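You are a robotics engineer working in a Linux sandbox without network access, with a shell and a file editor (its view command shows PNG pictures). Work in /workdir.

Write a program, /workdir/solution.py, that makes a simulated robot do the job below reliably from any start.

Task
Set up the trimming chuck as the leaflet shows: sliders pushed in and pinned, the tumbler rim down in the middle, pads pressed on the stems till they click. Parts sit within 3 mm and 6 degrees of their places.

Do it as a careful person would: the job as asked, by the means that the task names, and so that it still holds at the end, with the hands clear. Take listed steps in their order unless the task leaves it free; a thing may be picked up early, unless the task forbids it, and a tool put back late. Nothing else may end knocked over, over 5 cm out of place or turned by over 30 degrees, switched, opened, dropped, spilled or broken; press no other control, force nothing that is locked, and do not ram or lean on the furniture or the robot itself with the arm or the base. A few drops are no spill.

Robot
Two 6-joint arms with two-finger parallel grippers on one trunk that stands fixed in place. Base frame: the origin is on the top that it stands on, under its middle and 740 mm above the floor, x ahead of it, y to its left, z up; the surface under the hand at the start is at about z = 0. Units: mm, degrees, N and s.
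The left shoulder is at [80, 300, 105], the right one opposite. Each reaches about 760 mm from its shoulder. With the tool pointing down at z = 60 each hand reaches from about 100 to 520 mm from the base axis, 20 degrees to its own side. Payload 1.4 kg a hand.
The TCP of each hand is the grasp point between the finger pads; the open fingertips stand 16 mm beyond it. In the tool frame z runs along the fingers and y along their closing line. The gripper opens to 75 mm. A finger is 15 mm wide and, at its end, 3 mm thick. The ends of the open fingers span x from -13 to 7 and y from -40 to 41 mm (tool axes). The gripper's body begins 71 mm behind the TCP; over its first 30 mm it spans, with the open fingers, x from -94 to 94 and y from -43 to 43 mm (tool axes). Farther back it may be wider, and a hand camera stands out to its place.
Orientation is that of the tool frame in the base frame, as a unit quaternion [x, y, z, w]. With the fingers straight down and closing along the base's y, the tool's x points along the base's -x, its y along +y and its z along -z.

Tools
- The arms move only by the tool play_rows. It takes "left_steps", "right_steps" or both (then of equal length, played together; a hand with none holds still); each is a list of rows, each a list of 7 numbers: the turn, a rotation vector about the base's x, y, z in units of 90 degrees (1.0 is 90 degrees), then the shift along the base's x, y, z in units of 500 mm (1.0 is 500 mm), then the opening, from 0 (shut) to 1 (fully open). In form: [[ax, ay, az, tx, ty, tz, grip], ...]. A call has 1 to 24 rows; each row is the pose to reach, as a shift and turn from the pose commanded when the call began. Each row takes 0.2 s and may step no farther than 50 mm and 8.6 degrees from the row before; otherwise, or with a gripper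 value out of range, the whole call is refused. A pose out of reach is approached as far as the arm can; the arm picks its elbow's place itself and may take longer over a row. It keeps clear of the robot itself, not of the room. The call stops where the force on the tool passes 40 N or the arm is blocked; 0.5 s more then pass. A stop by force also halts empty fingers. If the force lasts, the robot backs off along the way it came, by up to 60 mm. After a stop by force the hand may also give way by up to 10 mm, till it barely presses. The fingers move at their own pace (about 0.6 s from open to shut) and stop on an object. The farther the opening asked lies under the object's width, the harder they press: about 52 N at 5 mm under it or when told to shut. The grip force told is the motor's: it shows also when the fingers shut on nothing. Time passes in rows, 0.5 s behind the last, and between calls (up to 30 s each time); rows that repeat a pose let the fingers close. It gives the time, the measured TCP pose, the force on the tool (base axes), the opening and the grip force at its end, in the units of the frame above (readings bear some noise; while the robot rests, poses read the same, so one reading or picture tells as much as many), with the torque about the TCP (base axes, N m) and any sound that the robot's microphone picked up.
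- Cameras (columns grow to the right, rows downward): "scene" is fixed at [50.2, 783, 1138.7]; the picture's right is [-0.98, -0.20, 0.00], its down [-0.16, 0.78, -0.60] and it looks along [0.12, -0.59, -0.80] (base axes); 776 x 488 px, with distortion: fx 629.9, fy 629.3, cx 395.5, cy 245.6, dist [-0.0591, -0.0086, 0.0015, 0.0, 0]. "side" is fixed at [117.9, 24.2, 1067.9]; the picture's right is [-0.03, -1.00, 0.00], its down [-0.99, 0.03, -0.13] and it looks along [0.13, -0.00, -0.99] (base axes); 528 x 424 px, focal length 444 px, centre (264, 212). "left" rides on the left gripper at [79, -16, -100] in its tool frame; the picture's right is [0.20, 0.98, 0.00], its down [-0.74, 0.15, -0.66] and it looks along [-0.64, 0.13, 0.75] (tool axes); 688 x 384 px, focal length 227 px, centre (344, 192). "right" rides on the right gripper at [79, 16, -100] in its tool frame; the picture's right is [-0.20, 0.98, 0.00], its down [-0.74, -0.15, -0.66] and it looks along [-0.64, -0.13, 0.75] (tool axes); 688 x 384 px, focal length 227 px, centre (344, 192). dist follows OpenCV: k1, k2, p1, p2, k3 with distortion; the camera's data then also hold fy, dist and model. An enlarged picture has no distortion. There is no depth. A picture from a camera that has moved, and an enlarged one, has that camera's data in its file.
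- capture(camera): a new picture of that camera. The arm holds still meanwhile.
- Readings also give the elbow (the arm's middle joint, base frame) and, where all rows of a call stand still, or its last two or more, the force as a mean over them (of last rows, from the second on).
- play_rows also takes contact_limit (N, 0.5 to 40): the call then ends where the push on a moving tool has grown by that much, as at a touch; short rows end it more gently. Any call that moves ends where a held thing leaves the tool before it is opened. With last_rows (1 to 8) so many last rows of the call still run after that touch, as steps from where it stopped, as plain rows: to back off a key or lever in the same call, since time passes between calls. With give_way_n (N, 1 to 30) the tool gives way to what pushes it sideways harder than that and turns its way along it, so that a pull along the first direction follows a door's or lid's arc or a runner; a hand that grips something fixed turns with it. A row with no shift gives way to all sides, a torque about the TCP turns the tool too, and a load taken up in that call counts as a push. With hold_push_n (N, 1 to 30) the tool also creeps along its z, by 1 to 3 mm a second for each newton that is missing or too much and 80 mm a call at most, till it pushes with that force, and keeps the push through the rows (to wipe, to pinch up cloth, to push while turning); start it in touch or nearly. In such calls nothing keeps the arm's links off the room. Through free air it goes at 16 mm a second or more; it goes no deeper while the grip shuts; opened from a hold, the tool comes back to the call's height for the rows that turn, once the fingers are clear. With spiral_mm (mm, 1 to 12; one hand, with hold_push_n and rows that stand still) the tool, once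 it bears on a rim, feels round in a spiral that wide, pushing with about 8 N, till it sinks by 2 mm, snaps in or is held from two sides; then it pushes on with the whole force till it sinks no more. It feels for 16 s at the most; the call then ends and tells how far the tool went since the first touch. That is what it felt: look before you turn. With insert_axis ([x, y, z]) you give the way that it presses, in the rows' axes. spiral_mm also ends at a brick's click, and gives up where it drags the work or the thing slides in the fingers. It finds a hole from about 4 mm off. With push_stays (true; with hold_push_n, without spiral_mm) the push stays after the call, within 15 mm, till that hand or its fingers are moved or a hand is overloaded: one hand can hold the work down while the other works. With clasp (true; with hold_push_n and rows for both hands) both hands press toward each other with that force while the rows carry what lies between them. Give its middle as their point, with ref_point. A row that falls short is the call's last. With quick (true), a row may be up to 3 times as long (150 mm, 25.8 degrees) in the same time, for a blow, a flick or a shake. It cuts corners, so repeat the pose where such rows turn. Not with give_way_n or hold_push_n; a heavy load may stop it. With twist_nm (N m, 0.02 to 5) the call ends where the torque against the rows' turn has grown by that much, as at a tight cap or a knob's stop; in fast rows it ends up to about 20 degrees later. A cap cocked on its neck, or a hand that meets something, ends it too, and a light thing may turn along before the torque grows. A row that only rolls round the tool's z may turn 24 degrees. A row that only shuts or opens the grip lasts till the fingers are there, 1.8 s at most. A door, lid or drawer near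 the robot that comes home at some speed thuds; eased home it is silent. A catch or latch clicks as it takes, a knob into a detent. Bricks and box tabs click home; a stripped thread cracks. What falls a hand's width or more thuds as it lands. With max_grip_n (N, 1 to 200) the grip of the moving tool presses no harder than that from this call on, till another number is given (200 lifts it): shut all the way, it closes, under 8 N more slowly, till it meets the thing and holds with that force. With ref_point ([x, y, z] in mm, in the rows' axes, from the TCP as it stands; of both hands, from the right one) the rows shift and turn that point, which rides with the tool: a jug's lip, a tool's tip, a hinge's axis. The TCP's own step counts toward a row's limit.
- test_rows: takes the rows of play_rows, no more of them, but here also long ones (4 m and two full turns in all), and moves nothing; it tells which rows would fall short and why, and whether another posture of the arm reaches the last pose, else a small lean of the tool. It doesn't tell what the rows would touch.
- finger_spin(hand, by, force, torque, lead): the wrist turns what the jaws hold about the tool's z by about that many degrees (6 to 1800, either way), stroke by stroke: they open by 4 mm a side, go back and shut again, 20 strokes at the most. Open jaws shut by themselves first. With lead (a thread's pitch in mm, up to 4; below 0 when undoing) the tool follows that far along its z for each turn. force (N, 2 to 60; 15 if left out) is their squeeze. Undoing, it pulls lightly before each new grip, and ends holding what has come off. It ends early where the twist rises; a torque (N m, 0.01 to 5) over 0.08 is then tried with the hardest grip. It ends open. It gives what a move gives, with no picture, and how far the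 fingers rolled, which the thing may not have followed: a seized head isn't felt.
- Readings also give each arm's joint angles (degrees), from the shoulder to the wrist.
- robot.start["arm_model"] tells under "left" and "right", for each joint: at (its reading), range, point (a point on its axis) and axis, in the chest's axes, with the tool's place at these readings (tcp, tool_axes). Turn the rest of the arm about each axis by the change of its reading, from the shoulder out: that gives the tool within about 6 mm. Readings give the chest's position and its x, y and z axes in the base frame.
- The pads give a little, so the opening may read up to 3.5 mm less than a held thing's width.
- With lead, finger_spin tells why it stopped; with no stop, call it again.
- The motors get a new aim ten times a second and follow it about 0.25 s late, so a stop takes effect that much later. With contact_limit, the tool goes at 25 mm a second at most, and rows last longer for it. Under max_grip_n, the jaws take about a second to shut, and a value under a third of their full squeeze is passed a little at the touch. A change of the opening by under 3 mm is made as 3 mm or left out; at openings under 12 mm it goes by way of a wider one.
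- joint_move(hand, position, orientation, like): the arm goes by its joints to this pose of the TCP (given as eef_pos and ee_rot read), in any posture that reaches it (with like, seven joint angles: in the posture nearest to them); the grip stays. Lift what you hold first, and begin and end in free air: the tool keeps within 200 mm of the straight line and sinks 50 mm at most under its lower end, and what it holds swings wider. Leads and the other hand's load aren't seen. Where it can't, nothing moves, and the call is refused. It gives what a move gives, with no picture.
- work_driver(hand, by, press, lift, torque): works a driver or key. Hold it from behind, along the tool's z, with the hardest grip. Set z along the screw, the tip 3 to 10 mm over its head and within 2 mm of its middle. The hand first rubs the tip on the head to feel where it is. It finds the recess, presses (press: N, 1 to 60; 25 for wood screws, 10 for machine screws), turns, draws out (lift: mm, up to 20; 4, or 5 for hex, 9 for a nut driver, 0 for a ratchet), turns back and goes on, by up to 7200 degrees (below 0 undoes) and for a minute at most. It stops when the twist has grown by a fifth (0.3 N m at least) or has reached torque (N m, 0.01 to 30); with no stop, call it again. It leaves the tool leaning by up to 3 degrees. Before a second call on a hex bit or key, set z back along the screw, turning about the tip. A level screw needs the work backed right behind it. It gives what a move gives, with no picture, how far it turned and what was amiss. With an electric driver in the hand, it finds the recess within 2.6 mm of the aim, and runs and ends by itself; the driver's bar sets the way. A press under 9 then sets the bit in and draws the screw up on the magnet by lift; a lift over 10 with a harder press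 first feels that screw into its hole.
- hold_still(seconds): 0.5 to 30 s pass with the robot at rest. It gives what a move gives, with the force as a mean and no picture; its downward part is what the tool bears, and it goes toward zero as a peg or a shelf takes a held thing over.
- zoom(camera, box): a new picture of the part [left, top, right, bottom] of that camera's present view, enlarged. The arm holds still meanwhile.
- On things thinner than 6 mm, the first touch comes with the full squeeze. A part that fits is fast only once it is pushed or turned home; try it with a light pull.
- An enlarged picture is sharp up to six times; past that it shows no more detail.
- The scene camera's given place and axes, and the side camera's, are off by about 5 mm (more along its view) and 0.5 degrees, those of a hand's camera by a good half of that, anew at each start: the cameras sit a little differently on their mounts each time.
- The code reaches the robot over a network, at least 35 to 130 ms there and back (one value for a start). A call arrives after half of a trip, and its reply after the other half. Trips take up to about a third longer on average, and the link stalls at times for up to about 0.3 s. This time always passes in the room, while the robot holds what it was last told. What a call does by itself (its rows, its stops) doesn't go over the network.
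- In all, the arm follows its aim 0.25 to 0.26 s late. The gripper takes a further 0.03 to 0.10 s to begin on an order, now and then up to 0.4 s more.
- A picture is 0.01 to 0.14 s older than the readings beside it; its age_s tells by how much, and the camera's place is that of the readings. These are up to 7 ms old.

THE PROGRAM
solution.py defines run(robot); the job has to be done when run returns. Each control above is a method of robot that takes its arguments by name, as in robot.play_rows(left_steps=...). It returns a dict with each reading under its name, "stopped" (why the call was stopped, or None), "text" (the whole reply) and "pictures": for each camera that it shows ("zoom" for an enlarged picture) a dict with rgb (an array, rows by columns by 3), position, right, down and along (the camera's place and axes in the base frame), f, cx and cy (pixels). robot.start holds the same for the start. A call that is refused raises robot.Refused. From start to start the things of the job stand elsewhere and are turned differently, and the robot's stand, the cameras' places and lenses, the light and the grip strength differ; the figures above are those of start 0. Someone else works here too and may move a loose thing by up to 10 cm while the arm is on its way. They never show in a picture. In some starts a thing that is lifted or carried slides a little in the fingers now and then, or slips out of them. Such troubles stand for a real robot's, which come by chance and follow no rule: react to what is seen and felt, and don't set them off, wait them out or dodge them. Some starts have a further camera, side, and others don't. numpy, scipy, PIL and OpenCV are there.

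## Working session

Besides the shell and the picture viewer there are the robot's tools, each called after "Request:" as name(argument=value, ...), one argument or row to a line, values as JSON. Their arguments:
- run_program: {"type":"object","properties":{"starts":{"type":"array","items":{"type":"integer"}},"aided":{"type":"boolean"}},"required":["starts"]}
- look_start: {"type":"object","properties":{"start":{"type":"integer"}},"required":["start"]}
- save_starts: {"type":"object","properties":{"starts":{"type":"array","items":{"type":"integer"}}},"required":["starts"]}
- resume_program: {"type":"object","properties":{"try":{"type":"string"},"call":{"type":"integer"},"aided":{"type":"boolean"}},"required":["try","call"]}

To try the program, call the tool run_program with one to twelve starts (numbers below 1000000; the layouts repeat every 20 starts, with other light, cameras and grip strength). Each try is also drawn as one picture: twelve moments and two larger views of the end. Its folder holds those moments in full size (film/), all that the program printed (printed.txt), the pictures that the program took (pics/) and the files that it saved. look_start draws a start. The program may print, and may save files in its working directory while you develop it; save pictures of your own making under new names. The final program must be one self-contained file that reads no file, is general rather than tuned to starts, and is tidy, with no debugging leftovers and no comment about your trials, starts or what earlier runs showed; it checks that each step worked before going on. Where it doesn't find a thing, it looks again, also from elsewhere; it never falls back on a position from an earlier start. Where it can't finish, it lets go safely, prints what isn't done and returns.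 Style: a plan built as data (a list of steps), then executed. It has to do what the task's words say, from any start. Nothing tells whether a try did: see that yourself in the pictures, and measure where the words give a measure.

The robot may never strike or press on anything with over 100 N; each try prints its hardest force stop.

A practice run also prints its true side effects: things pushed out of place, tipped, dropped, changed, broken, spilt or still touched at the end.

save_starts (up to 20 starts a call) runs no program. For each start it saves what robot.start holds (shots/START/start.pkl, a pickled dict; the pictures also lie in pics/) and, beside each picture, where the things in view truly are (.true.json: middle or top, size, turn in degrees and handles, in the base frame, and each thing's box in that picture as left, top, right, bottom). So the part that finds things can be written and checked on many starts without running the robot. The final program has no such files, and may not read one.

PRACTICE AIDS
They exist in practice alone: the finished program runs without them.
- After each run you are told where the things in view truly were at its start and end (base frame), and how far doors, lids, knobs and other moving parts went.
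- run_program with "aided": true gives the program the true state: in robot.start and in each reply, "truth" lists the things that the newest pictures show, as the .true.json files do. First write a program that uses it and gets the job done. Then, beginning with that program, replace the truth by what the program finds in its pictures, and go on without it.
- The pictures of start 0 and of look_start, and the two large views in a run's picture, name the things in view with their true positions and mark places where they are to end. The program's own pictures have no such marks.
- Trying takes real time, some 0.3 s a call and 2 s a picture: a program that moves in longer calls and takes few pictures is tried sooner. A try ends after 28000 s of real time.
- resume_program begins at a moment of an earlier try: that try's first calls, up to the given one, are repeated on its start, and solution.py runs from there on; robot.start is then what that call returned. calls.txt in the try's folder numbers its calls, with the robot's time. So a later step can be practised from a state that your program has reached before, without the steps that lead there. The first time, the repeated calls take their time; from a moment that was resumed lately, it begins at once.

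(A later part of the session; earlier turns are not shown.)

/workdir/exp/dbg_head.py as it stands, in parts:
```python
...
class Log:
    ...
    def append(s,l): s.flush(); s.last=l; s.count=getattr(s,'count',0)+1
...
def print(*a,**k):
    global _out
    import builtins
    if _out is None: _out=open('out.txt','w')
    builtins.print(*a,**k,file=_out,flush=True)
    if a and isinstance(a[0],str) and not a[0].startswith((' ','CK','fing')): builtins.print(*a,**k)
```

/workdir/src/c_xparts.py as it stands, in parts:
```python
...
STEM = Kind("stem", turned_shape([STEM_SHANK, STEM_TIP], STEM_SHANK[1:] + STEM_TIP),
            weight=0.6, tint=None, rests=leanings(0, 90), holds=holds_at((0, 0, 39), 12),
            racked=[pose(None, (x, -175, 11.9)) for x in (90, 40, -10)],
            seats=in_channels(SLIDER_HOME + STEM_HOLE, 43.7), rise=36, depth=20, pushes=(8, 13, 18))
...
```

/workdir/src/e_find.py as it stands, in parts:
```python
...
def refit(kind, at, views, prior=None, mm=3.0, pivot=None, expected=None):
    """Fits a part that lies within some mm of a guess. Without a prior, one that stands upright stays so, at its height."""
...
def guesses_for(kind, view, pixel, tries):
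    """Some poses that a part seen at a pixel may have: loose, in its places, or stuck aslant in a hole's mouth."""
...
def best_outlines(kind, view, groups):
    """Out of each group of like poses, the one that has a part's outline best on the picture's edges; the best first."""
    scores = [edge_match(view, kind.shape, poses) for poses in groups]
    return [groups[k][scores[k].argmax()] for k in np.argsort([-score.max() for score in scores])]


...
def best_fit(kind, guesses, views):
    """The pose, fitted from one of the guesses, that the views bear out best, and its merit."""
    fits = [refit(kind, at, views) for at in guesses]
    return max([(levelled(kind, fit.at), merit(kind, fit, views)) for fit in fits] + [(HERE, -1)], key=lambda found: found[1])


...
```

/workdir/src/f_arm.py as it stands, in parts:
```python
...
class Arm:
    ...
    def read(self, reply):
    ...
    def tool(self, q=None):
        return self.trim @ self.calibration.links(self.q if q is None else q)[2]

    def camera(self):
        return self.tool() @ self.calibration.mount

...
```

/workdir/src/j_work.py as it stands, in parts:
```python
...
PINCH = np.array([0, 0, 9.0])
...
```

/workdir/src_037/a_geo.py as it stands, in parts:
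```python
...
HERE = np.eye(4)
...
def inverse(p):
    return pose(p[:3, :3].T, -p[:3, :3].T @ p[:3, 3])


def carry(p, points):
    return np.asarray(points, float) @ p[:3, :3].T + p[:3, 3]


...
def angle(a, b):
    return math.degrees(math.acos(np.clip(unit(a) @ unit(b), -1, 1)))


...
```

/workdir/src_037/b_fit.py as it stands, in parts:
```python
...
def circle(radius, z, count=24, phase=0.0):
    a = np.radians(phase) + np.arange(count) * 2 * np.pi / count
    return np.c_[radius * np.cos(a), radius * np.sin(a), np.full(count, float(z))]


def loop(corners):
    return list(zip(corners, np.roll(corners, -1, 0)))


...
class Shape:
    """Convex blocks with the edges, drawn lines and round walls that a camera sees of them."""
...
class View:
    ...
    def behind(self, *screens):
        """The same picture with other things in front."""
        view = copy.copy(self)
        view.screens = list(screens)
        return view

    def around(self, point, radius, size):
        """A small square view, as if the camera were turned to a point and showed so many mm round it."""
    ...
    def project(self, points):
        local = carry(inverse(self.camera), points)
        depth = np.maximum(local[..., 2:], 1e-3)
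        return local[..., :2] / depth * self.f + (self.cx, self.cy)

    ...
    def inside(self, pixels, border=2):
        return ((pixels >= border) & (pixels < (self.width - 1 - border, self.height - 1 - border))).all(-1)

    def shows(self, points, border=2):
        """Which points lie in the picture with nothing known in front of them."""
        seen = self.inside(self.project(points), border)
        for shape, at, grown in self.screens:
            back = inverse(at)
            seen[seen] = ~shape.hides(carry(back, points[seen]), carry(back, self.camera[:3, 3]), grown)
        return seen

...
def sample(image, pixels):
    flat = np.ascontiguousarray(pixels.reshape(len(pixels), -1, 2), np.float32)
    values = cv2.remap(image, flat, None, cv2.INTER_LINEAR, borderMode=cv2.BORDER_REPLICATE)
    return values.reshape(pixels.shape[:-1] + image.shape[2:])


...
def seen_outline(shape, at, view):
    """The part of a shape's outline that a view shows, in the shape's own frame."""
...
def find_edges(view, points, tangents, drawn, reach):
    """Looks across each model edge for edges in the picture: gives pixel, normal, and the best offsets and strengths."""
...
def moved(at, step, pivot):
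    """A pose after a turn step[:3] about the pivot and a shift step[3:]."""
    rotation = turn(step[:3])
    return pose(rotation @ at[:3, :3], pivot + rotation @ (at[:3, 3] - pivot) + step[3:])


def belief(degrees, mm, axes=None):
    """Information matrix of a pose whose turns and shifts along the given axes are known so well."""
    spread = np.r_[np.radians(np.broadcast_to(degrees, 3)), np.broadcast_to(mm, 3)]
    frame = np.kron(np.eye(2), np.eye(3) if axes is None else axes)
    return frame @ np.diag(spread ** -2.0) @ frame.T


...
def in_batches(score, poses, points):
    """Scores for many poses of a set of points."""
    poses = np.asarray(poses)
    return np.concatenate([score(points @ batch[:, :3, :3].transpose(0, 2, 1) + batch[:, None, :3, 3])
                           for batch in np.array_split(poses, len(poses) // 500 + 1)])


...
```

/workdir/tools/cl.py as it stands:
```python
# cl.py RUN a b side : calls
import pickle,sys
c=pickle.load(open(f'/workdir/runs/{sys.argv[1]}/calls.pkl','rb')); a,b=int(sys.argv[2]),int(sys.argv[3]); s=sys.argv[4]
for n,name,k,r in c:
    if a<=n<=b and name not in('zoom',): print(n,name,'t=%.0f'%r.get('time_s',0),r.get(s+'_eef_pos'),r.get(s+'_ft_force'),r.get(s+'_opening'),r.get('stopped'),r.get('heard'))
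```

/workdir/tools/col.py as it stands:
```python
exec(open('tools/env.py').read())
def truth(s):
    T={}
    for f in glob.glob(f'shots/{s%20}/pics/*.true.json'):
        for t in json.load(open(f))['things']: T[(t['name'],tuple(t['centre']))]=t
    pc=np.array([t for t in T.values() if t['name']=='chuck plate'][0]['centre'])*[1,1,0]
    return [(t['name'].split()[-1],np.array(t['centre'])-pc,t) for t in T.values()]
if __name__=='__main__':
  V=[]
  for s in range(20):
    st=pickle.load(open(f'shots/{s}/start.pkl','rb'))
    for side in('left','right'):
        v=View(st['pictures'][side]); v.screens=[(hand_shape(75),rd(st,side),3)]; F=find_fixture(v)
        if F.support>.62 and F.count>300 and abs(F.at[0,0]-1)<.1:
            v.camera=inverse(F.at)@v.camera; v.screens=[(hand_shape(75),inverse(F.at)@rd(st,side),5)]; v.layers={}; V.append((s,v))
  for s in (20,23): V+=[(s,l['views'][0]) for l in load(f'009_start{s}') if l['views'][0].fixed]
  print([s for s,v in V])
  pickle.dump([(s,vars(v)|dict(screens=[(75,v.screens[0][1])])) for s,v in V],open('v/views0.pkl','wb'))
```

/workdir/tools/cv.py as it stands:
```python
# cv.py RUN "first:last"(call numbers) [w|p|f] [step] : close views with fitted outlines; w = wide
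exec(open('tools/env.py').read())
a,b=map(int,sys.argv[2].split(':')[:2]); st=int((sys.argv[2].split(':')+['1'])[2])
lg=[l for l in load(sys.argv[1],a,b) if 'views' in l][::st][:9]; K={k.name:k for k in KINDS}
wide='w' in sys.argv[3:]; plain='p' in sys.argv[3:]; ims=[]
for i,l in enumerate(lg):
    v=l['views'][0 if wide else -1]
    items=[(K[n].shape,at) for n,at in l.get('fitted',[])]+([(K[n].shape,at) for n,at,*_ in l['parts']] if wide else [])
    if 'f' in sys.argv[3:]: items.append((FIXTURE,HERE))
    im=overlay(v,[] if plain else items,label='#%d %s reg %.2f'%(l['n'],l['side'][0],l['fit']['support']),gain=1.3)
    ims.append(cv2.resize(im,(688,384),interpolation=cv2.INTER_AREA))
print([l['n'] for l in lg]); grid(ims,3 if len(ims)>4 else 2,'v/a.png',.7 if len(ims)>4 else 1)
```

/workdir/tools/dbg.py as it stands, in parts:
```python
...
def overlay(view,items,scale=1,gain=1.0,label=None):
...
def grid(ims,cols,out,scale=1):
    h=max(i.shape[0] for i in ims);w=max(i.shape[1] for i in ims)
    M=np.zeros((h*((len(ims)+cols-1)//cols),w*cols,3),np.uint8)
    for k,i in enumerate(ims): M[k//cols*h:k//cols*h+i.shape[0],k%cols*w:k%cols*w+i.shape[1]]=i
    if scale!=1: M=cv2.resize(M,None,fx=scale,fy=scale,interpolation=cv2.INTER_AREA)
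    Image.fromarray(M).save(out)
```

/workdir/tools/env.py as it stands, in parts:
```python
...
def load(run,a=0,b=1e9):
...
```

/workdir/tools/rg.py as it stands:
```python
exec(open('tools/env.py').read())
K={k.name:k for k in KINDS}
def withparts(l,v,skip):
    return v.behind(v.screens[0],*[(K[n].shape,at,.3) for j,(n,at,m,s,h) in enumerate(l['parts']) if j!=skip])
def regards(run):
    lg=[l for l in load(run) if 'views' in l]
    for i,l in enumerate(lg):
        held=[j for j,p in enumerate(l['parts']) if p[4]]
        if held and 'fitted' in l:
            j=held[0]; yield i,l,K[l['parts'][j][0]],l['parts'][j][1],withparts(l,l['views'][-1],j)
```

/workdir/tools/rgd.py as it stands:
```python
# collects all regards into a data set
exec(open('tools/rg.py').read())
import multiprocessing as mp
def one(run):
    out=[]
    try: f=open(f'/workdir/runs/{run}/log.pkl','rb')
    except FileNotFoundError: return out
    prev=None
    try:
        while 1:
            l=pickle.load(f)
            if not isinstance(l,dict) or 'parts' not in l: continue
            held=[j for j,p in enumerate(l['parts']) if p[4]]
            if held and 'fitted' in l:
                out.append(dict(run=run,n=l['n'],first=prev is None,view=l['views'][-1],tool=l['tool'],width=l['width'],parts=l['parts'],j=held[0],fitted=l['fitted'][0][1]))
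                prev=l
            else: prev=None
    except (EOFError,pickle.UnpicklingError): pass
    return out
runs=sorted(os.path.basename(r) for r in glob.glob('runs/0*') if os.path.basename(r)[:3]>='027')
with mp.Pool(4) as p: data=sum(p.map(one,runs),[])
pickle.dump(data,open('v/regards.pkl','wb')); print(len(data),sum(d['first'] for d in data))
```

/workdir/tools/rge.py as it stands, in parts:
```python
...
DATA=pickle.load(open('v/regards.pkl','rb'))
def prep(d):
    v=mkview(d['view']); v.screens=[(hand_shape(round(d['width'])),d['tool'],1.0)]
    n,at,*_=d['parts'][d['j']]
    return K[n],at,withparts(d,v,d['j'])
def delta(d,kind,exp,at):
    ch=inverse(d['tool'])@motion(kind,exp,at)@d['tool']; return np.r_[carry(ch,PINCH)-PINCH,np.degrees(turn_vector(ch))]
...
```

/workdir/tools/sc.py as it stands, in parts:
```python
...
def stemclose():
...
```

```bash
cd /workdir; cat > tools/hole.py <<'E'
import sys; sys.argv=sys.argv[:1]
exec(open('tools/rge.py').read())
out=pickle.load(open('v/dense_slider.pkl','rb'))
good=[(k,max(res,key=lambda r:r[0]*r[1]**.3)) for k,res in out]; good=[(k,b) for k,b in good if b[0]>.82][::3]
print(len(good))
R=np.arange(5.5,9.1,.25); CX=np.arange(-19,-15.9,.25)
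S={}
for k,b in good:
    d=DATA[k]; kind,exp,v=prep(d); at=b[4]
    side=int(carry(inverse(at),v.camera[:3,3])[0]>-18)
    m=np.zeros((len(R),len(CX)))
    for i,r in enumerate(R):
        for j,cx in enumerate(CX):
            c=circle(r,28,48)+[cx,0,0]; t=np.roll(c,-1,0)-np.roll(c,1,0); t/=np.linalg.norm(t,axis=1,keepdims=True)
            p=carry(at,c); ok=v.shows(p,4)
            if ok.sum()<5: continue
            _,_,off,st=find_edges(v,p[ok],t[ok]@at[:3,:3].T,np.zeros(ok.sum(),bool),3)
            m[i,j]=((abs(off)<1.3)&(st>5)).any(1).mean()
    S.setdefault(side,[]).append(m)
for s in S:
    print(s,len(S[s])); print('    ',CX)
    for r,row in zip(R,np.mean(S[s],0)): print(r,row)
ims=[]
for k,b in good[:4]+[(2439,max(dict(out)[2439],key=lambda r:r[0]*r[1]**.3)),(1838,max(dict(out)[1838],key=lambda r:r[0]*r[1]**.3))]:
    d=DATA[k]; kind,exp,v=prep(d)
    sh=Shape([bl.corners for bl in kind.shape.blocks],loop(circle(7.5,28,24)+[-18,0,0]))
    ims.append(overlay(v,[(kind.shape,b[4]),(sh,b[4])],gain=1.6,label=str(k)))
grid(ims,2,'v/a.png')
E
python tools/hole.py
```

```text
39
0 26
     [-19.   -18.75 -18.5  -18.25 -18.   -17.75 -17.5  -17.25 -17.   -16.75 -16.5  -16.25 -16.  ]
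5.5 [0.18 0.19 0.25 0.27 0.23 0.25 0.24 0.2  0.2  0.19 0.23 0.26 0.25]
5.75 [0.18 0.25 0.29 0.25 0.24 0.26 0.19 0.21 0.22 0.24 0.28 0.26 0.24]
6.0 [0.37 0.31 0.23 0.25 0.25 0.19 0.22 0.25 0.26 0.29 0.26 0.25 0.21]
6.25 [0.46 0.32 0.26 0.25 0.2  0.22 0.25 0.27 0.29 0.29 0.26 0.22 0.2 ]
6.5 [0.3  0.39 0.38 0.22 0.21 0.27 0.3  0.3  0.33 0.29 0.26 0.2  0.19]
6.75 [0.37 0.3  0.34 0.42 0.39 0.35 0.33 0.36 0.31 0.28 0.24 0.2  0.18]
7.0 [0.31 0.35 0.41 0.46 0.44 0.39 0.4  0.34 0.28 0.23 0.21 0.19 0.16]
7.25 [0.27 0.38 0.43 0.35 0.43 0.46 0.36 0.29 0.24 0.2  0.16 0.17 0.15]
7.5 [0.3  0.31 0.32 0.46 0.46 0.39 0.34 0.24 0.22 0.17 0.16 0.13 0.13]
7.75 [0.26 0.25 0.33 0.37 0.34 0.3  0.27 0.26 0.2  0.17 0.15 0.14 0.12]
8.0 [0.28 0.29 0.27 0.16 0.14 0.17 0.19 0.22 0.23 0.17 0.17 0.16 0.13]
8.25 [0.29 0.25 0.13 0.1  0.08 0.09 0.12 0.14 0.18 0.19 0.16 0.17 0.13]
8.5 [0.2  0.15 0.11 0.07 0.06 0.05 0.07 0.1  0.12 0.15 0.18 0.14 0.13]
8.75 [0.13 0.09 0.08 0.07 0.05 0.04 0.04 0.07 0.09 0.11 0.14 0.17 0.13]
9.0 [0.05 0.07 0.06 0.08 0.07 0.05 0.05 0.04 0.06 0.09 0.1  0.13 0.16]
1 13
     [-19.   -18.75 -18.5  -18.25 -18.   -17.75 -17.5  -17.25 -17.   -16.75 -16.5  -16.25 -16.  ]
5.5 [0.29 0.3  0.35 0.37 0.31 0.25 0.17 0.15 0.19 0.21 0.34 0.37 0.37]
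5.75 [0.33 0.29 0.3  0.34 0.42 0.4  0.32 0.23 0.28 0.43 0.41 0.39 0.29]
6.0 [0.3  0.32 0.27 0.29 0.37 0.49 0.51 0.51 0.52 0.49 0.45 0.3  0.24]
6.25 [0.28 0.3  0.31 0.3  0.33 0.47 0.6  0.76 0.66 0.45 0.28 0.25 0.22]
6.5 [0.29 0.31 0.33 0.36 0.38 0.42 0.55 0.62 0.57 0.42 0.31 0.24 0.23]
6.75 [0.43 0.35 0.37 0.46 0.49 0.49 0.38 0.32 0.41 0.45 0.42 0.34 0.25]
7.0 [0.48 0.5  0.45 0.49 0.52 0.48 0.32 0.23 0.24 0.33 0.37 0.35 0.3 ]
7.25 [0.45 0.54 0.57 0.5  0.47 0.38 0.32 0.27 0.19 0.16 0.25 0.29 0.29]
7.5 [0.38 0.49 0.58 0.57 0.42 0.34 0.31 0.26 0.22 0.17 0.15 0.2  0.27]
7.75 [0.4  0.39 0.44 0.43 0.39 0.32 0.27 0.26 0.25 0.2  0.17 0.13 0.19]
8.0 [0.38 0.32 0.22 0.2  0.26 0.28 0.23 0.21 0.22 0.22 0.19 0.14 0.13]
8.25 [0.31 0.18 0.12 0.11 0.15 0.22 0.24 0.21 0.19 0.19 0.19 0.16 0.13]
8.5 [0.14 0.15 0.13 0.09 0.08 0.13 0.2  0.22 0.19 0.18 0.19 0.17 0.15]
8.75 [0.09 0.1  0.14 0.11 0.09 0.07 0.11 0.18 0.21 0.18 0.16 0.17 0.16]
9.0 [0.06 0.08 0.09 0.12 0.1  0.07 0.06 0.09 0.17 0.19 0.17 0.16 0.16]
```

View /workdir/v/a.png

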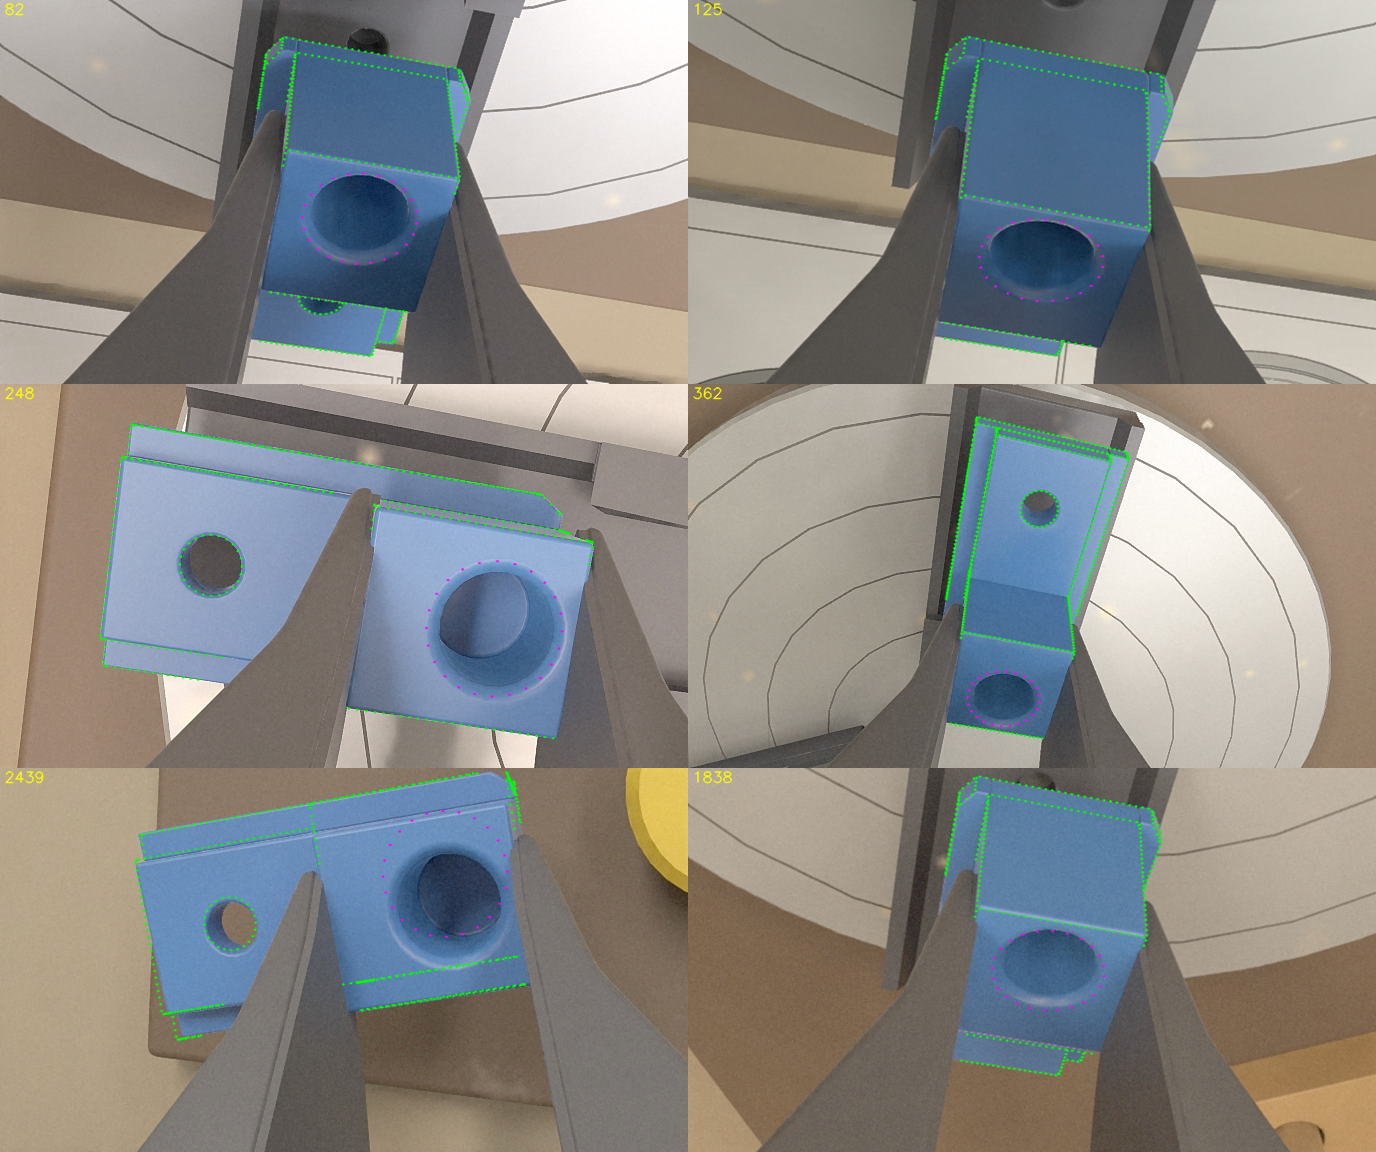

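```bash
cd /workdir; grep -n -B8 -A14 "18.37" runs/041_start25/out.txt | cut -c1-170; python tools/cv.py 041_start25 "108:125"
```

```text
53- take slider [-170.62  189.02   17.68] right to None cost 13.5 lean 55
54-   id slider known [-170.  187.   19.] tilt 27 merit 0.79 views 2
55-   study slider [-170.11  187.08   18.95] tilt 27 merit 0.79 first 0.88 
56-   id slider known [-170.  187.   19.] tilt 27 merit 0.76 views 3
57-   study slider [-170.02  187.16   18.98] tilt 27 merit 0.76 first 0.75 
58-     approach [-1.36 -1.37  0.73] [ 0.38  1.07 -0.97  0.92 -1.27 -1.59]
59-     approach [-0.72 -0.01  1.21] [ 0.38  1.07 -0.97  0.92 -1.27 -1.59]
60-   closed 22.8 52.9 [-1.02  0.    0.8 ]
61:   regard 0.60 218 [0.67 0.33 6.37] [ 0.14 18.37 -0.29] trim [ 1.86  0.32 -1.97]
62-   id pad known [ -41. -250.   22.] tilt 0 merit 0.86 views 1
63-   regard 0.83 333 [-5.16 -0.44  0.25] [-0.11  9.37  0.7 ] trim [ 0.88 -0.08  0.11]
64-   id pad known [ 150. -299.   17.] tilt 44 merit 0.73 views 2
65-   regard 0.75 300 [-0.29 -0.1   0.37] [0.07 0.08 0.07] trim [0. 0. 0.]
66- put slider None [ -95.   -280.24   19.75] tilt 22
67-     press 1.5 N short -1.6 [ 1.19 -0.35 -1.58] [0.1, -0.8, -0.2] None
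68-   id slider known [ -92. -281.   24.] tilt 0 merit 0.90 views 1
69-   study slider [ -92.33 -281.15   24.5 ] tilt 0 merit 0.90 first 0.48 
70-   id pad known [ -41. -255.   22.] tilt 0 merit 0.87 views 1
71-CK 129 look 28 t=218 cpu=53 MB 205
72- take slider [ -92.33 -281.15   24.5 ] right to 2 cost 2.2 lean 0
73-   study slider [ -91.9  -281.01   24.86] tilt 0 merit 0.87 first 0.87 
74-   study slider [ -91.53 -280.87   24.93] tilt 0 merit 0.87 first 0.87 
75-   closed 21.2 53.4 [-0.9   0.   -1.08]
[115, 118, 121]
```

View /workdir/v/a.png

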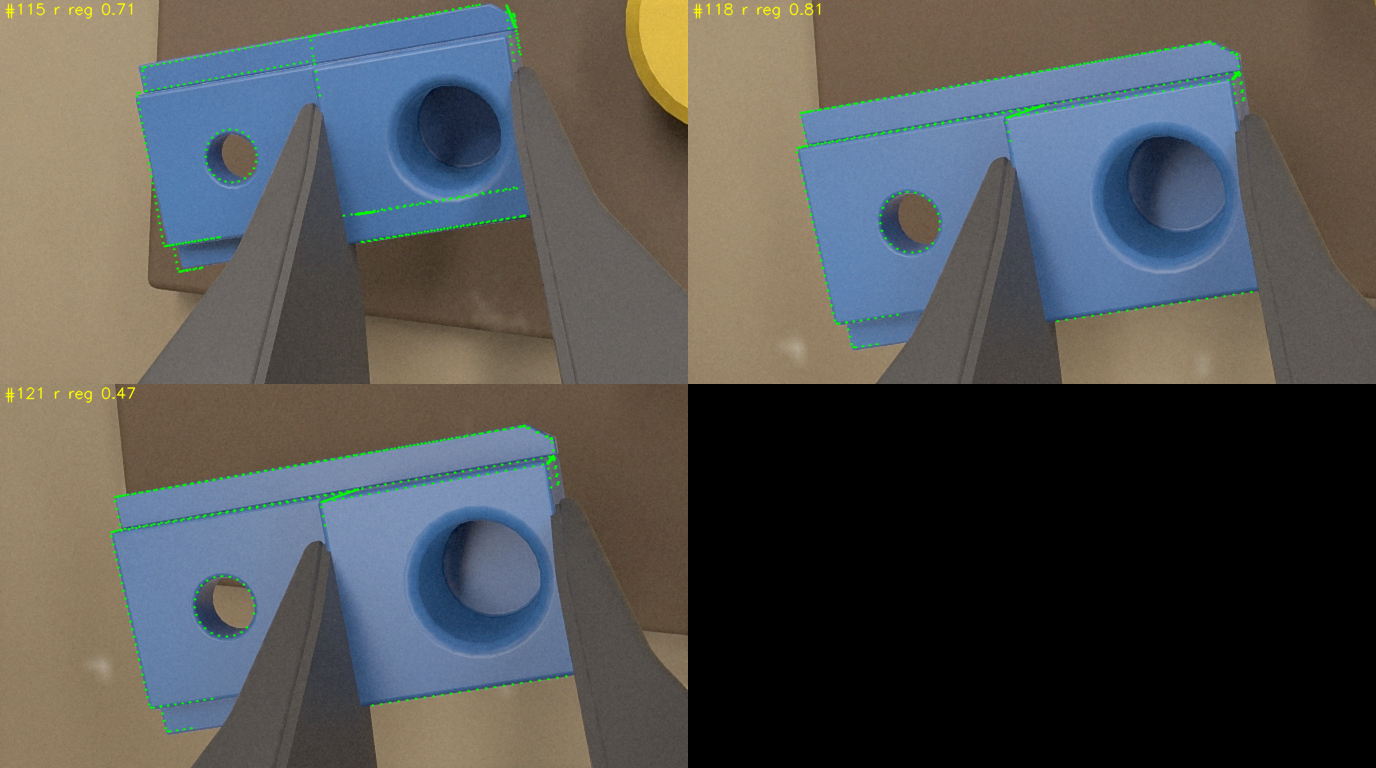

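```bash
cd /workdir; cat > tools/rgt.py <<'E'
import sys; args=sys.argv[1:]; sys.argv=sys.argv[:1]
exec(open('tools/rge.py').read())
dn=dict(pickle.load(open('v/dense_slider.pkl','rb')))
SL=np.array([[moved(HERE,np.r_[Y*math.radians(dg),x,0,z],PINCH) for z in np.arange(-3,14,1.5) for x in range(-8,9)] for dg in range(-32,33,4)])
def old(kind,exp,v,tool):
    pivot=carry(tool,PINCH)
    return [moved(exp, np.r_[tool[:3, 1] * math.radians(degrees), tool[:3, :3] @ (x, 0, z)], pivot) for degrees in (0, -15, 15) for x, z in ((0, 0), (-5, 0), (5, 0), (0, 6), (0, 12))]
def byedge(kind,exp,v,tool):
    r=kind.shape.radius+16
    return best_outlines(kind,v.around(carry(exp,kind.shape.middle),r,int(7*r)),tool@SL@inverse(tool)@exp)
def byedge2(kind,exp,v,tool):
    r=kind.shape.radius+16; small=v.around(carry(exp,kind.shape.middle),r,int(7*r))
    groups=tool@SL@inverse(tool)@exp
    grey = cv2.GaussianBlur(np.log(small.rgb.astype(np.float32) + 20), (0, 0), 2)
    sl=np.dstack([np.gradient(grey,axis=1),np.gradient(grey,axis=0)])
    out=[]
    for poses in groups:
        mid=poses[3*17+8]
        points,tangents,_=(i[::2] for i in seen_outline(kind.shape,mid,small))
        if len(points)<5: continue
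        along = small.project(carry(mid, points + 0.1 * tangents)) - small.project(carry(mid, points))
        normals = np.c_[-along[:, 1], along[:, 0]] / np.linalg.norm(along, axis=1, keepdims=True)
        def score(placed):
            px=small.project(placed); g=sample(sl[...,:3].copy(),px)*normals[:,:1]+sample(sl[...,3:].copy(),px)*normals[:,1:]
            s=np.linalg.norm(g,axis=-1)/1.7*small.inside(px); return (s/(s+.02)).mean(1)
        sc=in_batches(score,poses,points); out.append((sc.max(),poses[sc.argmax()]))
    return [a for _,a in sorted(out,key=lambda o:-o[0])]
def solve(kind,exp,v,tool,how,N,prior,mm):
    pivot=carry(tool,PINCH); t=time.process_time()
    fit = refit(kind, exp, [v], belief((0.3, 2, 0.3), (1, 0.25, 0.7), tool[:3, :3]), 2, pivot)
    if fit.support<.78:
        other=max((refit(kind,at,[v],belief(*prior,tool[:3,:3]),mm,pivot) for at in how(kind,exp,v,tool)[:N]),key=lambda f:f.support*f.count**.3)
        fit=other if other.support>fit.support+.12 else fit
    return fit,time.process_time()-t
WIDE=((.5,8,.5),(3,.4,3)); NAR=((.5,3,.5),(1.5,.4,1.5))
METHODS={'old':(old,15,WIDE,3),'e8':(byedge,8,NAR,2),'v6':(byedge2,6,NAR,2),'v12':(byedge2,12,NAR,2)}
def case(a):
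    k,pert=a; d=DATA[k]; kind,exp,v=prep(d); tool=d['tool']
    truth=max(dn[k],key=lambda r:r[0]*r[1]**.3)[4] if k in dn else d['fitted']
    if pert is not None: exp=tool@inverse(moved(HERE,np.r_[Y*math.radians(pert[0]),pert[1],0,pert[2]],PINCH))@inverse(tool)@truth
    out={}
    for name in args[2:]:
        fit,t=solve(kind,exp,v,tool,*METHODS[name]); dl=delta(d,kind,truth,fit.at); out[name]=(np.linalg.norm(dl[:3]),abs(dl[4]),fit.support,t)
    return k,pert,out
if __name__=='__main__':
    rng=np.random.default_rng(0)
    ks=[k for k,d in enumerate(DATA) if d['parts'][d['j']][0]==args[0] and d['first'] and not(d['run']=='041_start6' and d['n']>100) and k!=2439 and d['run']>'028']
    ks=list(rng.permutation(ks)[:int(args[1])])
    cases=[(k,None) for k in (1047,2499,1678)]*(args[0]=='slider')+[(k,(rng.uniform(-30,30),rng.uniform(-4,4),rng.uniform(0,8))) for k in ks]+[(k,(rng.normal(0,2),rng.normal(0,1.5),rng.normal(0,1.5))) for k in ks]
    with mp.Pool(2) as p: res=p.map(case,cases,2)
    n0=len(cases)-2*len(ks)
    for r in res[:n0]: print(r[0],{m:np.round(x,2) for m,x in r[2].items()})
    for label,rs in (('big',res[n0:n0+len(ks)]),('small',res[n0+len(ks):])):
        for m in args[2:]:
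            e=np.array([r[2][m] for r in rs]); bad=(e[:,0]>2.5)|(e[:,1]>5)
            print(args[0],label,m,'bad %d/%d'%(bad.sum(),len(e)),'median',np.median(e[:,:2],0),'t %.2f'%e[:,3].mean(),[int(r[0]) for r,b in zip(rs,bad) if b][:8])
E
time OMP_NUM_THREADS=1 python tools/rgt.py slider 60 old e8 v6 v12
```

```text
1047 {'old': array([ 1.68, 11.83,  0.7 ,  0.95]), 'e8': array([0.09, 0.01, 0.81, 0.61]), 'v6': array([0.17, 0.03, 0.82, 0.54]), 'v12': array([0.17, 0.03, 0.82, 0.94])}
2499 {'old': array([ 1.66, 10.95,  0.72,  1.  ]), 'e8': array([0.12, 0.01, 0.81, 0.66]), 'v6': array([0.02, 0.  , 0.81, 0.59]), 'v12': array([0.02, 0.  , 0.81, 0.89])}
1678 {'old': array([2.13, 0.71, 0.68, 1.  ]), 'e8': array([2.13, 0.71, 0.68, 0.69]), 'v6': array([2.13, 0.71, 0.68, 0.62]), 'v12': array([0.02, 0.  , 0.81, 1.02])}
slider big old bad 15/60 median [0.19 0.15] t 1.00 [2111, 1007, 122, 1926, 1631, 1964, 1798, 203]
slider big e8 bad 22/60 median [0.75 0.75] t 0.69 [1007, 1293, 1926, 1631, 1964, 1834, 2090, 1296]
slider big v6 bad 2/60 median [0.07 0.05] t 0.63 [1926, 1040]
slider big v12 bad 3/60 median [0.08 0.05] t 1.01 [1926, 1040, 566]
slider small old bad 2/60 median [0.17 0.06] t 0.59 [961, 1345]
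slider small e8 bad 1/60 median [0.16 0.07] t 0.41 [961]
slider small v6 bad 1/60 median [0.23 0.08] t 0.38 [961]
slider small v12 bad 2/60 median [0.15 0.06] t 0.58 [1926, 961]
real	2m49.822s
user	5m28.693s
sys	0m1.087s
```

```bash
cd /workdir; python - <<'E'
s=open('tools/rgt.py').read()
s=s.replace("WIDE=(","""def mk(colour,screens):
  def f(kind,exp,v,tool):
    r=kind.shape.radius+16; small=v.around(carry(exp,kind.shape.middle),r,int(7*r))
    groups=tool@SL@inverse(tool)@exp
    grey = cv2.GaussianBlur(np.log((small.rgb.astype(np.float32) if colour else small.rgb.mean(2,dtype=np.float32)[...,None].repeat(3,2)) + 20), (0, 0), 2)
    gx,gy=np.gradient(grey,axis=1),np.gradient(grey,axis=0)
    out=[]
    for poses in groups:
        mid=poses[3*17+8]
        points,tangents,_=(i[::3] for i in seen_outline(kind.shape,mid,small if screens else small.behind()))
        if len(points)<5: continue
        along = small.project(carry(mid, points + 0.1 * tangents)) - small.project(carry(mid, points))
        normals = np.c_[-along[:, 1], along[:, 0]] / np.linalg.norm(along, axis=1, keepdims=True)
        def score(placed):
            px=small.project(placed); g=sample(gx,px)*normals[:,:1]+sample(gy,px)*normals[:,1:]
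            s=np.linalg.norm(g,axis=-1)/1.7*small.inside(px); return (s/(s+.02)).mean(1)
        sc=in_batches(score,poses,points); out.append((sc.max(),poses[sc.argmax()]))
    return [a for _,a in sorted(out,key=lambda o:-o[0])] or [exp]
  return f
WIDE=(""",1).replace("METHODS={","METHODS={'g':(mk(0,0),10,NAR,2),'gs':(mk(0,1),10,NAR,2),'c':(mk(1,0),10,NAR,2),'cs':(mk(1,1),10,NAR,2),")
open('tools/rgt.py','w').write(s)
E
time OMP_NUM_THREADS=1 python tools/rgt.py slider 60 g gs c cs; for k in pin stem; do OMP_NUM_THREADS=1 python tools/rgt.py $k 40 old g gs cs; done
```

```text
1047 {'g': array([0.18, 0.02, 0.82, 0.82]), 'gs': array([0.17, 0.03, 0.82, 0.73]), 'c': array([0.18, 0.02, 0.82, 0.76]), 'cs': array([0.17, 0.03, 0.82, 0.75])}
2499 {'g': array([0.19, 0.02, 0.8 , 0.76]), 'gs': array([0.19, 0.02, 0.8 , 0.81]), 'c': array([0.19, 0.02, 0.8 , 0.79]), 'cs': array([0.19, 0.02, 0.8 , 0.68])}
1678 {'g': array([2.13, 0.71, 0.68, 0.84]), 'gs': array([0.02, 0.  , 0.81, 0.75]), 'c': array([2.13, 0.71, 0.68, 0.73]), 'cs': array([0.02, 0.  , 0.81, 0.8 ])}
slider big g bad 5/60 median [0.06 0.05] t 0.82 [1926, 1296, 1040, 566, 1882]
slider big gs bad 5/60 median [0.06 0.04] t 0.82 [1926, 2267, 1040, 566, 1119]
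slider big c bad 4/60 median [0.07 0.05] t 0.82 [1402, 1040, 566, 1882]
slider big cs bad 2/60 median [0.07 0.06] t 0.83 [1040, 566]
slider small g bad 2/60 median [0.16 0.07] t 0.51 [1926, 961]
slider small gs bad 2/60 median [0.16 0.07] t 0.51 [1926, 961]
slider small c bad 2/60 median [0.17 0.07] t 0.50 [1926, 961]
slider small cs bad 2/60 median [0.16 0.07] t 0.51 [1926, 961]
pin big old bad 2/40 median [0.19 0.06] t 0.60 [1057, 2464]
pin big g bad 0/40 median [0.35 0.08] t 0.46 []
pin big gs bad 2/40 median [0.2  0.06] t 0.48 [2422, 1460]
pin big cs bad 2/40 median [0.15 0.06] t 0.47 [2422, 1460]
pin small old bad 0/40 median [0.31 0.16] t 0.13 []
pin small g bad 0/40 median [0.31 0.16] t 0.11 []
pin small gs bad 0/40 median [0.31 0.16] t 0.11 []
pin small cs bad 0/40 median [0.31 0.16] t 0.11 []
stem big old bad 7/40 median [0.3  0.13] t 0.74 [2066, 1267, 1817, 1320, 1469, 1777, 1552]
stem big g bad 3/40 median [0.18 0.1 ] t 0.60 [1817, 1469, 1323]
stem big gs bad 3/40 median [0.2 0.1] t 0.61 [1817, 1469, 1323]
stem big cs bad 3/40 median [0.18 0.09] t 0.61 [1817, 1469, 1323]
stem small old bad 1/40 median [0.26 0.11] t 0.35 [1469]
stem small g bad 2/40 median [0.32 0.11] t 0.28 [1817, 1469]
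stem small gs bad 2/40 median [0.28 0.11] t 0.29 [1817, 1469]
stem small cs bad 2/40 median [0.29 0.09] t 0.29 [1817, 1469]
real	2m49.158s
user	5m29.640s
sys	0m0.616s
```

```bash
cd /workdir; cp -r src src_041; cat tools/sc.py | head -60; cat tools/stk.py | head -50; cat tools/rnd.py
```

```text
exec(open('/workdir/tools/env.py').read())
K={k.name:k for k in KINDS}
def stemcases():
    out=[]
    for run,at,vs in pickle.load(open('/workdir/tools/stemcases.pkl','rb')):
        V=[]
        for rgb,f,cx,cy,camera,cast,scr in vs:
            v=View.__new__(View); v.rgb=rgb; v.f,v.cx,v.cy,v.camera,v.cast=f,cx,cy,camera,cast
            v.height,v.width=rgb.shape[:2]; v.layers={}; v.valid=True
            v.screens=[(hand_shape(s[1]) if isinstance(s,tuple) else K[s].shape,a,g) for s,a,g in scr]; v.hand=v.screens[0]
            V.append(v)
        out.append((run,at,V))
    return out
def stemclose():
    out=[]
    for run,p,vs in pickle.load(open('/workdir/tools/stemclose.pkl','rb')):
        V=[]
        for rgb,f,cx,cy,camera,cast,scr in vs:
            v=View.__new__(View); v.rgb=rgb; v.f,v.cx,v.cy,v.camera,v.cast=f,cx,cy,camera,cast
            v.height,v.width=rgb.shape[:2]; v.layers={}; v.valid=True
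            v.screens=[(hand_shape(s[1]) if isinstance(s,tuple) else LEAFLET if s=='leaflet' else K[s].shape,a,g) for s,a,g in scr]; v.hand=v.screens[0]
            V.append(v)
        out.append((run,p,V))
    return out
exec(open('/workdir/tools/env.py').read())
lg=[l for l in load('040_start0',310,700) if l['what']=='spot']
tgt=np.array([83,-182,46.])
for l in lg:
    v=l['views'][0]
    px=v.project(l['place'])
    if np.linalg.norm(np.cross(tgt-v.camera[:3,3],unit(l['place']-v.camera[:3,3])))<45:
        t=time.time(); g=guesses_for(STEM,v,px,6); at,sc=best_fit(STEM,g,[v])
        print(l['n'],carry(at,STEM.shape.middle).round(1),'tilt %.0f merit %.2f'%(angle(at[:3,2],Z),sc),'inside',v.inside(v.project(np.array([[90,-175,26],[74,-191,73.]]))),'%.1fs'%(time.time()-t))
# rnd.py KIND SEED N : random awkward placements, prints failures
exec(open('tools/pl.py').read().rsplit("if __name__",1)[0])
import io,contextlib
rng=np.random.default_rng(int(sys.argv[2])); kind={k.name:k for k in KINDS}[sys.argv[1]]; bad=0; T=0; L=[]
for it in range(int(sys.argv[3])):
    lay=int(rng.choice([0,1,3,4,5,13,15])); cell=mkcell(lay)
    j0=rng.integers(len(kind.seats)); p=cell.of_kind(kind)[j0]; home=p.middle()[:2]
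    for k in KINDS[:KINDS.index(kind)+1]:
        for j,o in enumerate(cell.of_kind(k)): o.at=k.seats[j]; o.seat=j
    p.seat=None
    while 1:
        rest=[r for r in kind.rests if abs(r[2,2])<.2 or abs(r[2,2])>.99 and kind not in(PIN,STEM) and (r[2,2]>0 or kind is PAD)]
        rest=rest[rng.integers(len(rest))] if rng.random()<.6 or kind in (PIN,STEM) else about(Z,rng.uniform(0,360))
        spot=home+rng.uniform(-75,75,2) if rng.random()<.5 else home*rng.random()+rng.normal(0,40,2); p.at=resting(kind,rest,spot)
        ob=Obstacles([(FIXTURE,HERE,0),(RING,HERE,0),(LEAFLET,cell.leaflet,0)]+[(o.kind.shape,o.at,0) for o in cell.parts if o is not p])
        if ob.room(carry(p.at,kind.skin),np.zeros(len(kind.skin)))>-.3: break
    t0=time.time(); o=playout(cell,[kind]); T+=time.time()-t0; L.append(len(o.split()))
    if 'FAIL' in o or '~' in o or L[-1]>3: bad+='FAIL' in o; print(lay,np.round(spot),'tilt %.0f yaw %.0f'%(angle(rest[:,2],Z),np.degrees(np.arctan2(rest[1,2],rest[0,2]))),o[:150].replace('no hand can bring a ',''),'%.0fs'%(time.time()-t0),flush=True)
print(kind.name,'failed',bad,'of',it+1,'time %.0f'%T)
```

```bash
cd /workdir; grep -ln "stemclose()" tools/*.py; cat > tools/sclose.py <<'E'
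exec(open('/workdir/tools/sc.py').read())
cv2.setNumThreads(1)
import multiprocessing as mp
C=stemclose()
def one(i):
    run,p,V=C[i]; v=V[-1]; out=[]
    at,sc=best_fit(STEM,guesses_for(STEM,v,v.project(np.array(p,float)),6),[v])
    return run,np.round(p),carry(at,STEM.shape.middle).round(),round(angle(at[:3,2],Z)),round(sc,2)
with mp.Pool(2) as p: R=p.map(one,range(len(C)))
for r in R: print(*r)
E
OMP_NUM_THREADS=1 python tools/sclose.py > v/sclose_old.txt; wc -l v/sclose_old.txt; head -5 v/sclose_old.txt; python tools/stk.py > v/stk_old.txt; cat v/stk_old.txt; cat tools/pl.py | head -60
```

```text
tools/sc.py
0 v/sclose_old.txt
312 [  82.9 -182.1   45.2] tilt 23 merit 0.96 inside [ True  True] 2.6s
317 [  83.2 -181.8   45.5] tilt 23 merit 0.91 inside [ True  True] 2.5s
324 [  83.2 -181.6   45.8] tilt 24 merit 0.97 inside [ True  True] 2.5s
332 [  81.6 -180.7   48.1] tilt 23 merit 0.86 inside [ True  True] 2.3s
333 [  81.9 -180.9   47.9] tilt 23 merit 0.92 inside [ True  True] 2.3s
346 [  81.  -181.6   45.9] tilt 23 merit 0.94 inside [ True  True] 2.5s
354 [  83.3 -181.6   45.5] tilt 23 merit 0.96 inside [ True  True] 2.4s
362 [  82.8 -181.9   44.9] tilt 23 merit 0.90 inside [ True  True] 2.2s
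373 [  83.2 -181.7   45.6] tilt 23 merit 0.96 inside [ True  True] 2.4s
376 [  74.7 -174.4   46.7] tilt 39 merit 0.50 inside [ True False] 1.9s
388 [  81.5 -182.8   47.6] tilt 23 merit 0.99 inside [ True  True] 2.2s
394 [  81.6 -181.2   47.1] tilt 23 merit 0.97 inside [ True  True] 2.5s
409 [  83.8 -180.8   44.9] tilt 23 merit 0.94 inside [ True  True] 2.4s
410 [  83.7 -180.9   44.8] tilt 23 merit 0.93 inside [ True  True] 2.3s
411 [  83.5 -181.    44.8] tilt 23 merit 0.94 inside [ True  True] 2.3s
415 [  82.5 -181.3   46.1] tilt 23 merit 0.94 inside [ True  True] 2.5s
423 [  84.1 -181.5   45.4] tilt 23 merit 0.94 inside [ True  True] 2.4s
434 [  83.2 -180.3   46.4] tilt 23 merit 0.96 inside [ True  True] 2.6s
443 [  83.7 -181.2   45.1] tilt 23 merit 0.93 inside [ True  True] 2.2s
447 [  81.4 -180.8   47.1] tilt 23 merit 0.91 inside [ True False] 2.3s
457 [  81.7 -179.1   49.3] tilt 20 merit 0.88 inside [ True False] 2.2s
485 [  81.8 -179.6   45.8] tilt 25 merit 0.87 inside [ True  True] 2.5s
504 [ 106.5 -161.7   16.3] tilt 95 merit 0.12 inside [False False] 1.9s
619 [  81.5 -182.5   47.5] tilt 23 merit 0.97 inside [ True  True] 2.4s
625 [  83.  -181.7   45.4] tilt 23 merit 0.94 inside [ True  True] 2.2s
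629 [  81.8 -181.4   47.9] tilt 23 merit 0.89 inside [ True  True] 2.2s
639 [  83.1 -181.6   45.4] tilt 23 merit 0.94 inside [ True  True] 2.3s
642 [  83.  -181.5   45.9] tilt 23 merit 0.89 inside [ True  True] 2.2s
655 [  82.8 -181.8   45.7] tilt 23 merit 0.97 inside [ True  True] 2.2s
658 [  81.6 -181.2   47. ] tilt 23 merit 0.95 inside [ True  True] 2.3s
670 [  80.7 -179.3   49.1] tilt 22 merit 0.70 inside [ True False] 2.0s
685 [  83.3 -181.3   45.3] tilt 23 merit 0.93 inside [ True  True] 2.3s
exec(open('tools/col.py').read().split("if __name__")[0])
class FakeRobot: n=0
def part_pose(kind,c,t,lean_dir=None):
    R=about(Z,t["yaw"])
    if t['tilt']:
        if abs(t['tilt'])>60: R=about(Z,t["yaw"]+float(os.environ.get("SG",90)))@about(Y,t["tilt"])
        else:
            d=unit([c[0]*(abs(c[0])>125),c[1]*(abs(c[1])>290),0]) if abs(c[0])>125 or abs(c[1])>290 else X
            R=about(np.cross(Z,d),t['tilt'])@R
    return pose(R,c-R@kind.shape.middle)
def mkcell(s):
    r=FakeRobot(); r.start=pickle.load(open(f'shots/{s}/start.pkl','rb')); cell=Fitter(r); cell.wary=False
    T=truth(s); pc=np.array([t for n,c,t in T if n=='plate'][0]['centre'])*[1,1,0]
    for a in cell.arms: a.calibration.restart(pose(None,-pc)); a.calibration.sightings=[1]; a.q=PARKED[a.side]
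    n,c,t=([x for x in T if x[0]=='leaflet']+[(0,np.array([270,0,0]),dict(yaw=-90))])[0]; R=about(Z,t['yaw']+90); cell.leaflet=pose(R,c*[1,1,0]-R@[96,0,0])
    cell.parts=[Part(k,part_pose(k,c,t),.9,[]) for k in KINDS for n,c,t in T if n==k.name]
    cell.search=cell.revisit=lambda *a:0
    return cell
def playout(cell,kinds=None):
    out=[]
    for k in kinds or KINDS:
        for i in range(10):
            if not cell.free_seats(k): break
            try: g=cell.next_grasp(k)
            except Setback as e:
                out.append('FAIL(%s)'%e); cell.parts=[p for p in cell.parts if p.kind is not k]+[Part(k,a,.9,[]) for a in k.seats]
                for j,p in enumerate(cell.of_kind(k)): p.seat=j
                break
            p=g.part; j=g.goal.seat
            out.append('%s%s%s:%.0f/%.0f'%(p.kind.name[:2],j if j is not None else '[%.0f,%.0f T%.0f]'%(*g.goal.at[:2,3],angle(g.goal.at[:3,2],Z)),g.arm.side[0].upper(),g.cost,angle(g.hold.tool[:3,2],-Z)*np.sign(g.hold.tool[2,0])*-1))
            p.at=g.goal.settled; p.seat=j; out[-1]+='~'*g.hold.askew
    return ' '.join(out)
if __name__=='__main__':
  print([(k.name,len(k.holds)) for k in KINDS])
  for s in [int(a) for a in sys.argv[1:]]:
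    cell=mkcell(s); t0=time.time(); o=playout(cell)
    print(s,'%.0fs'%(time.time()-t0),o,flush=True)multiprocessing.pool.RemoteTraceback: 
"""
Traceback (most recent call last):
  File "/workdir/tools/sclose.py", line 6, in one
    run,p,V=C[i]; v=V[-1]; out=[]
                    ~^^^^
IndexError: list index out of range
"""

The above exception was the direct cause of the following exception:

Traceback (most recent call last):
  File "/workdir/tools/sclose.py", line 9, in <module>
    with mp.Pool(2) as p: R=p.map(one,range(len(C)))
                            ~~~~~^^^^^^^^^^^^^^^^^^^
IndexError: list index out of range
```

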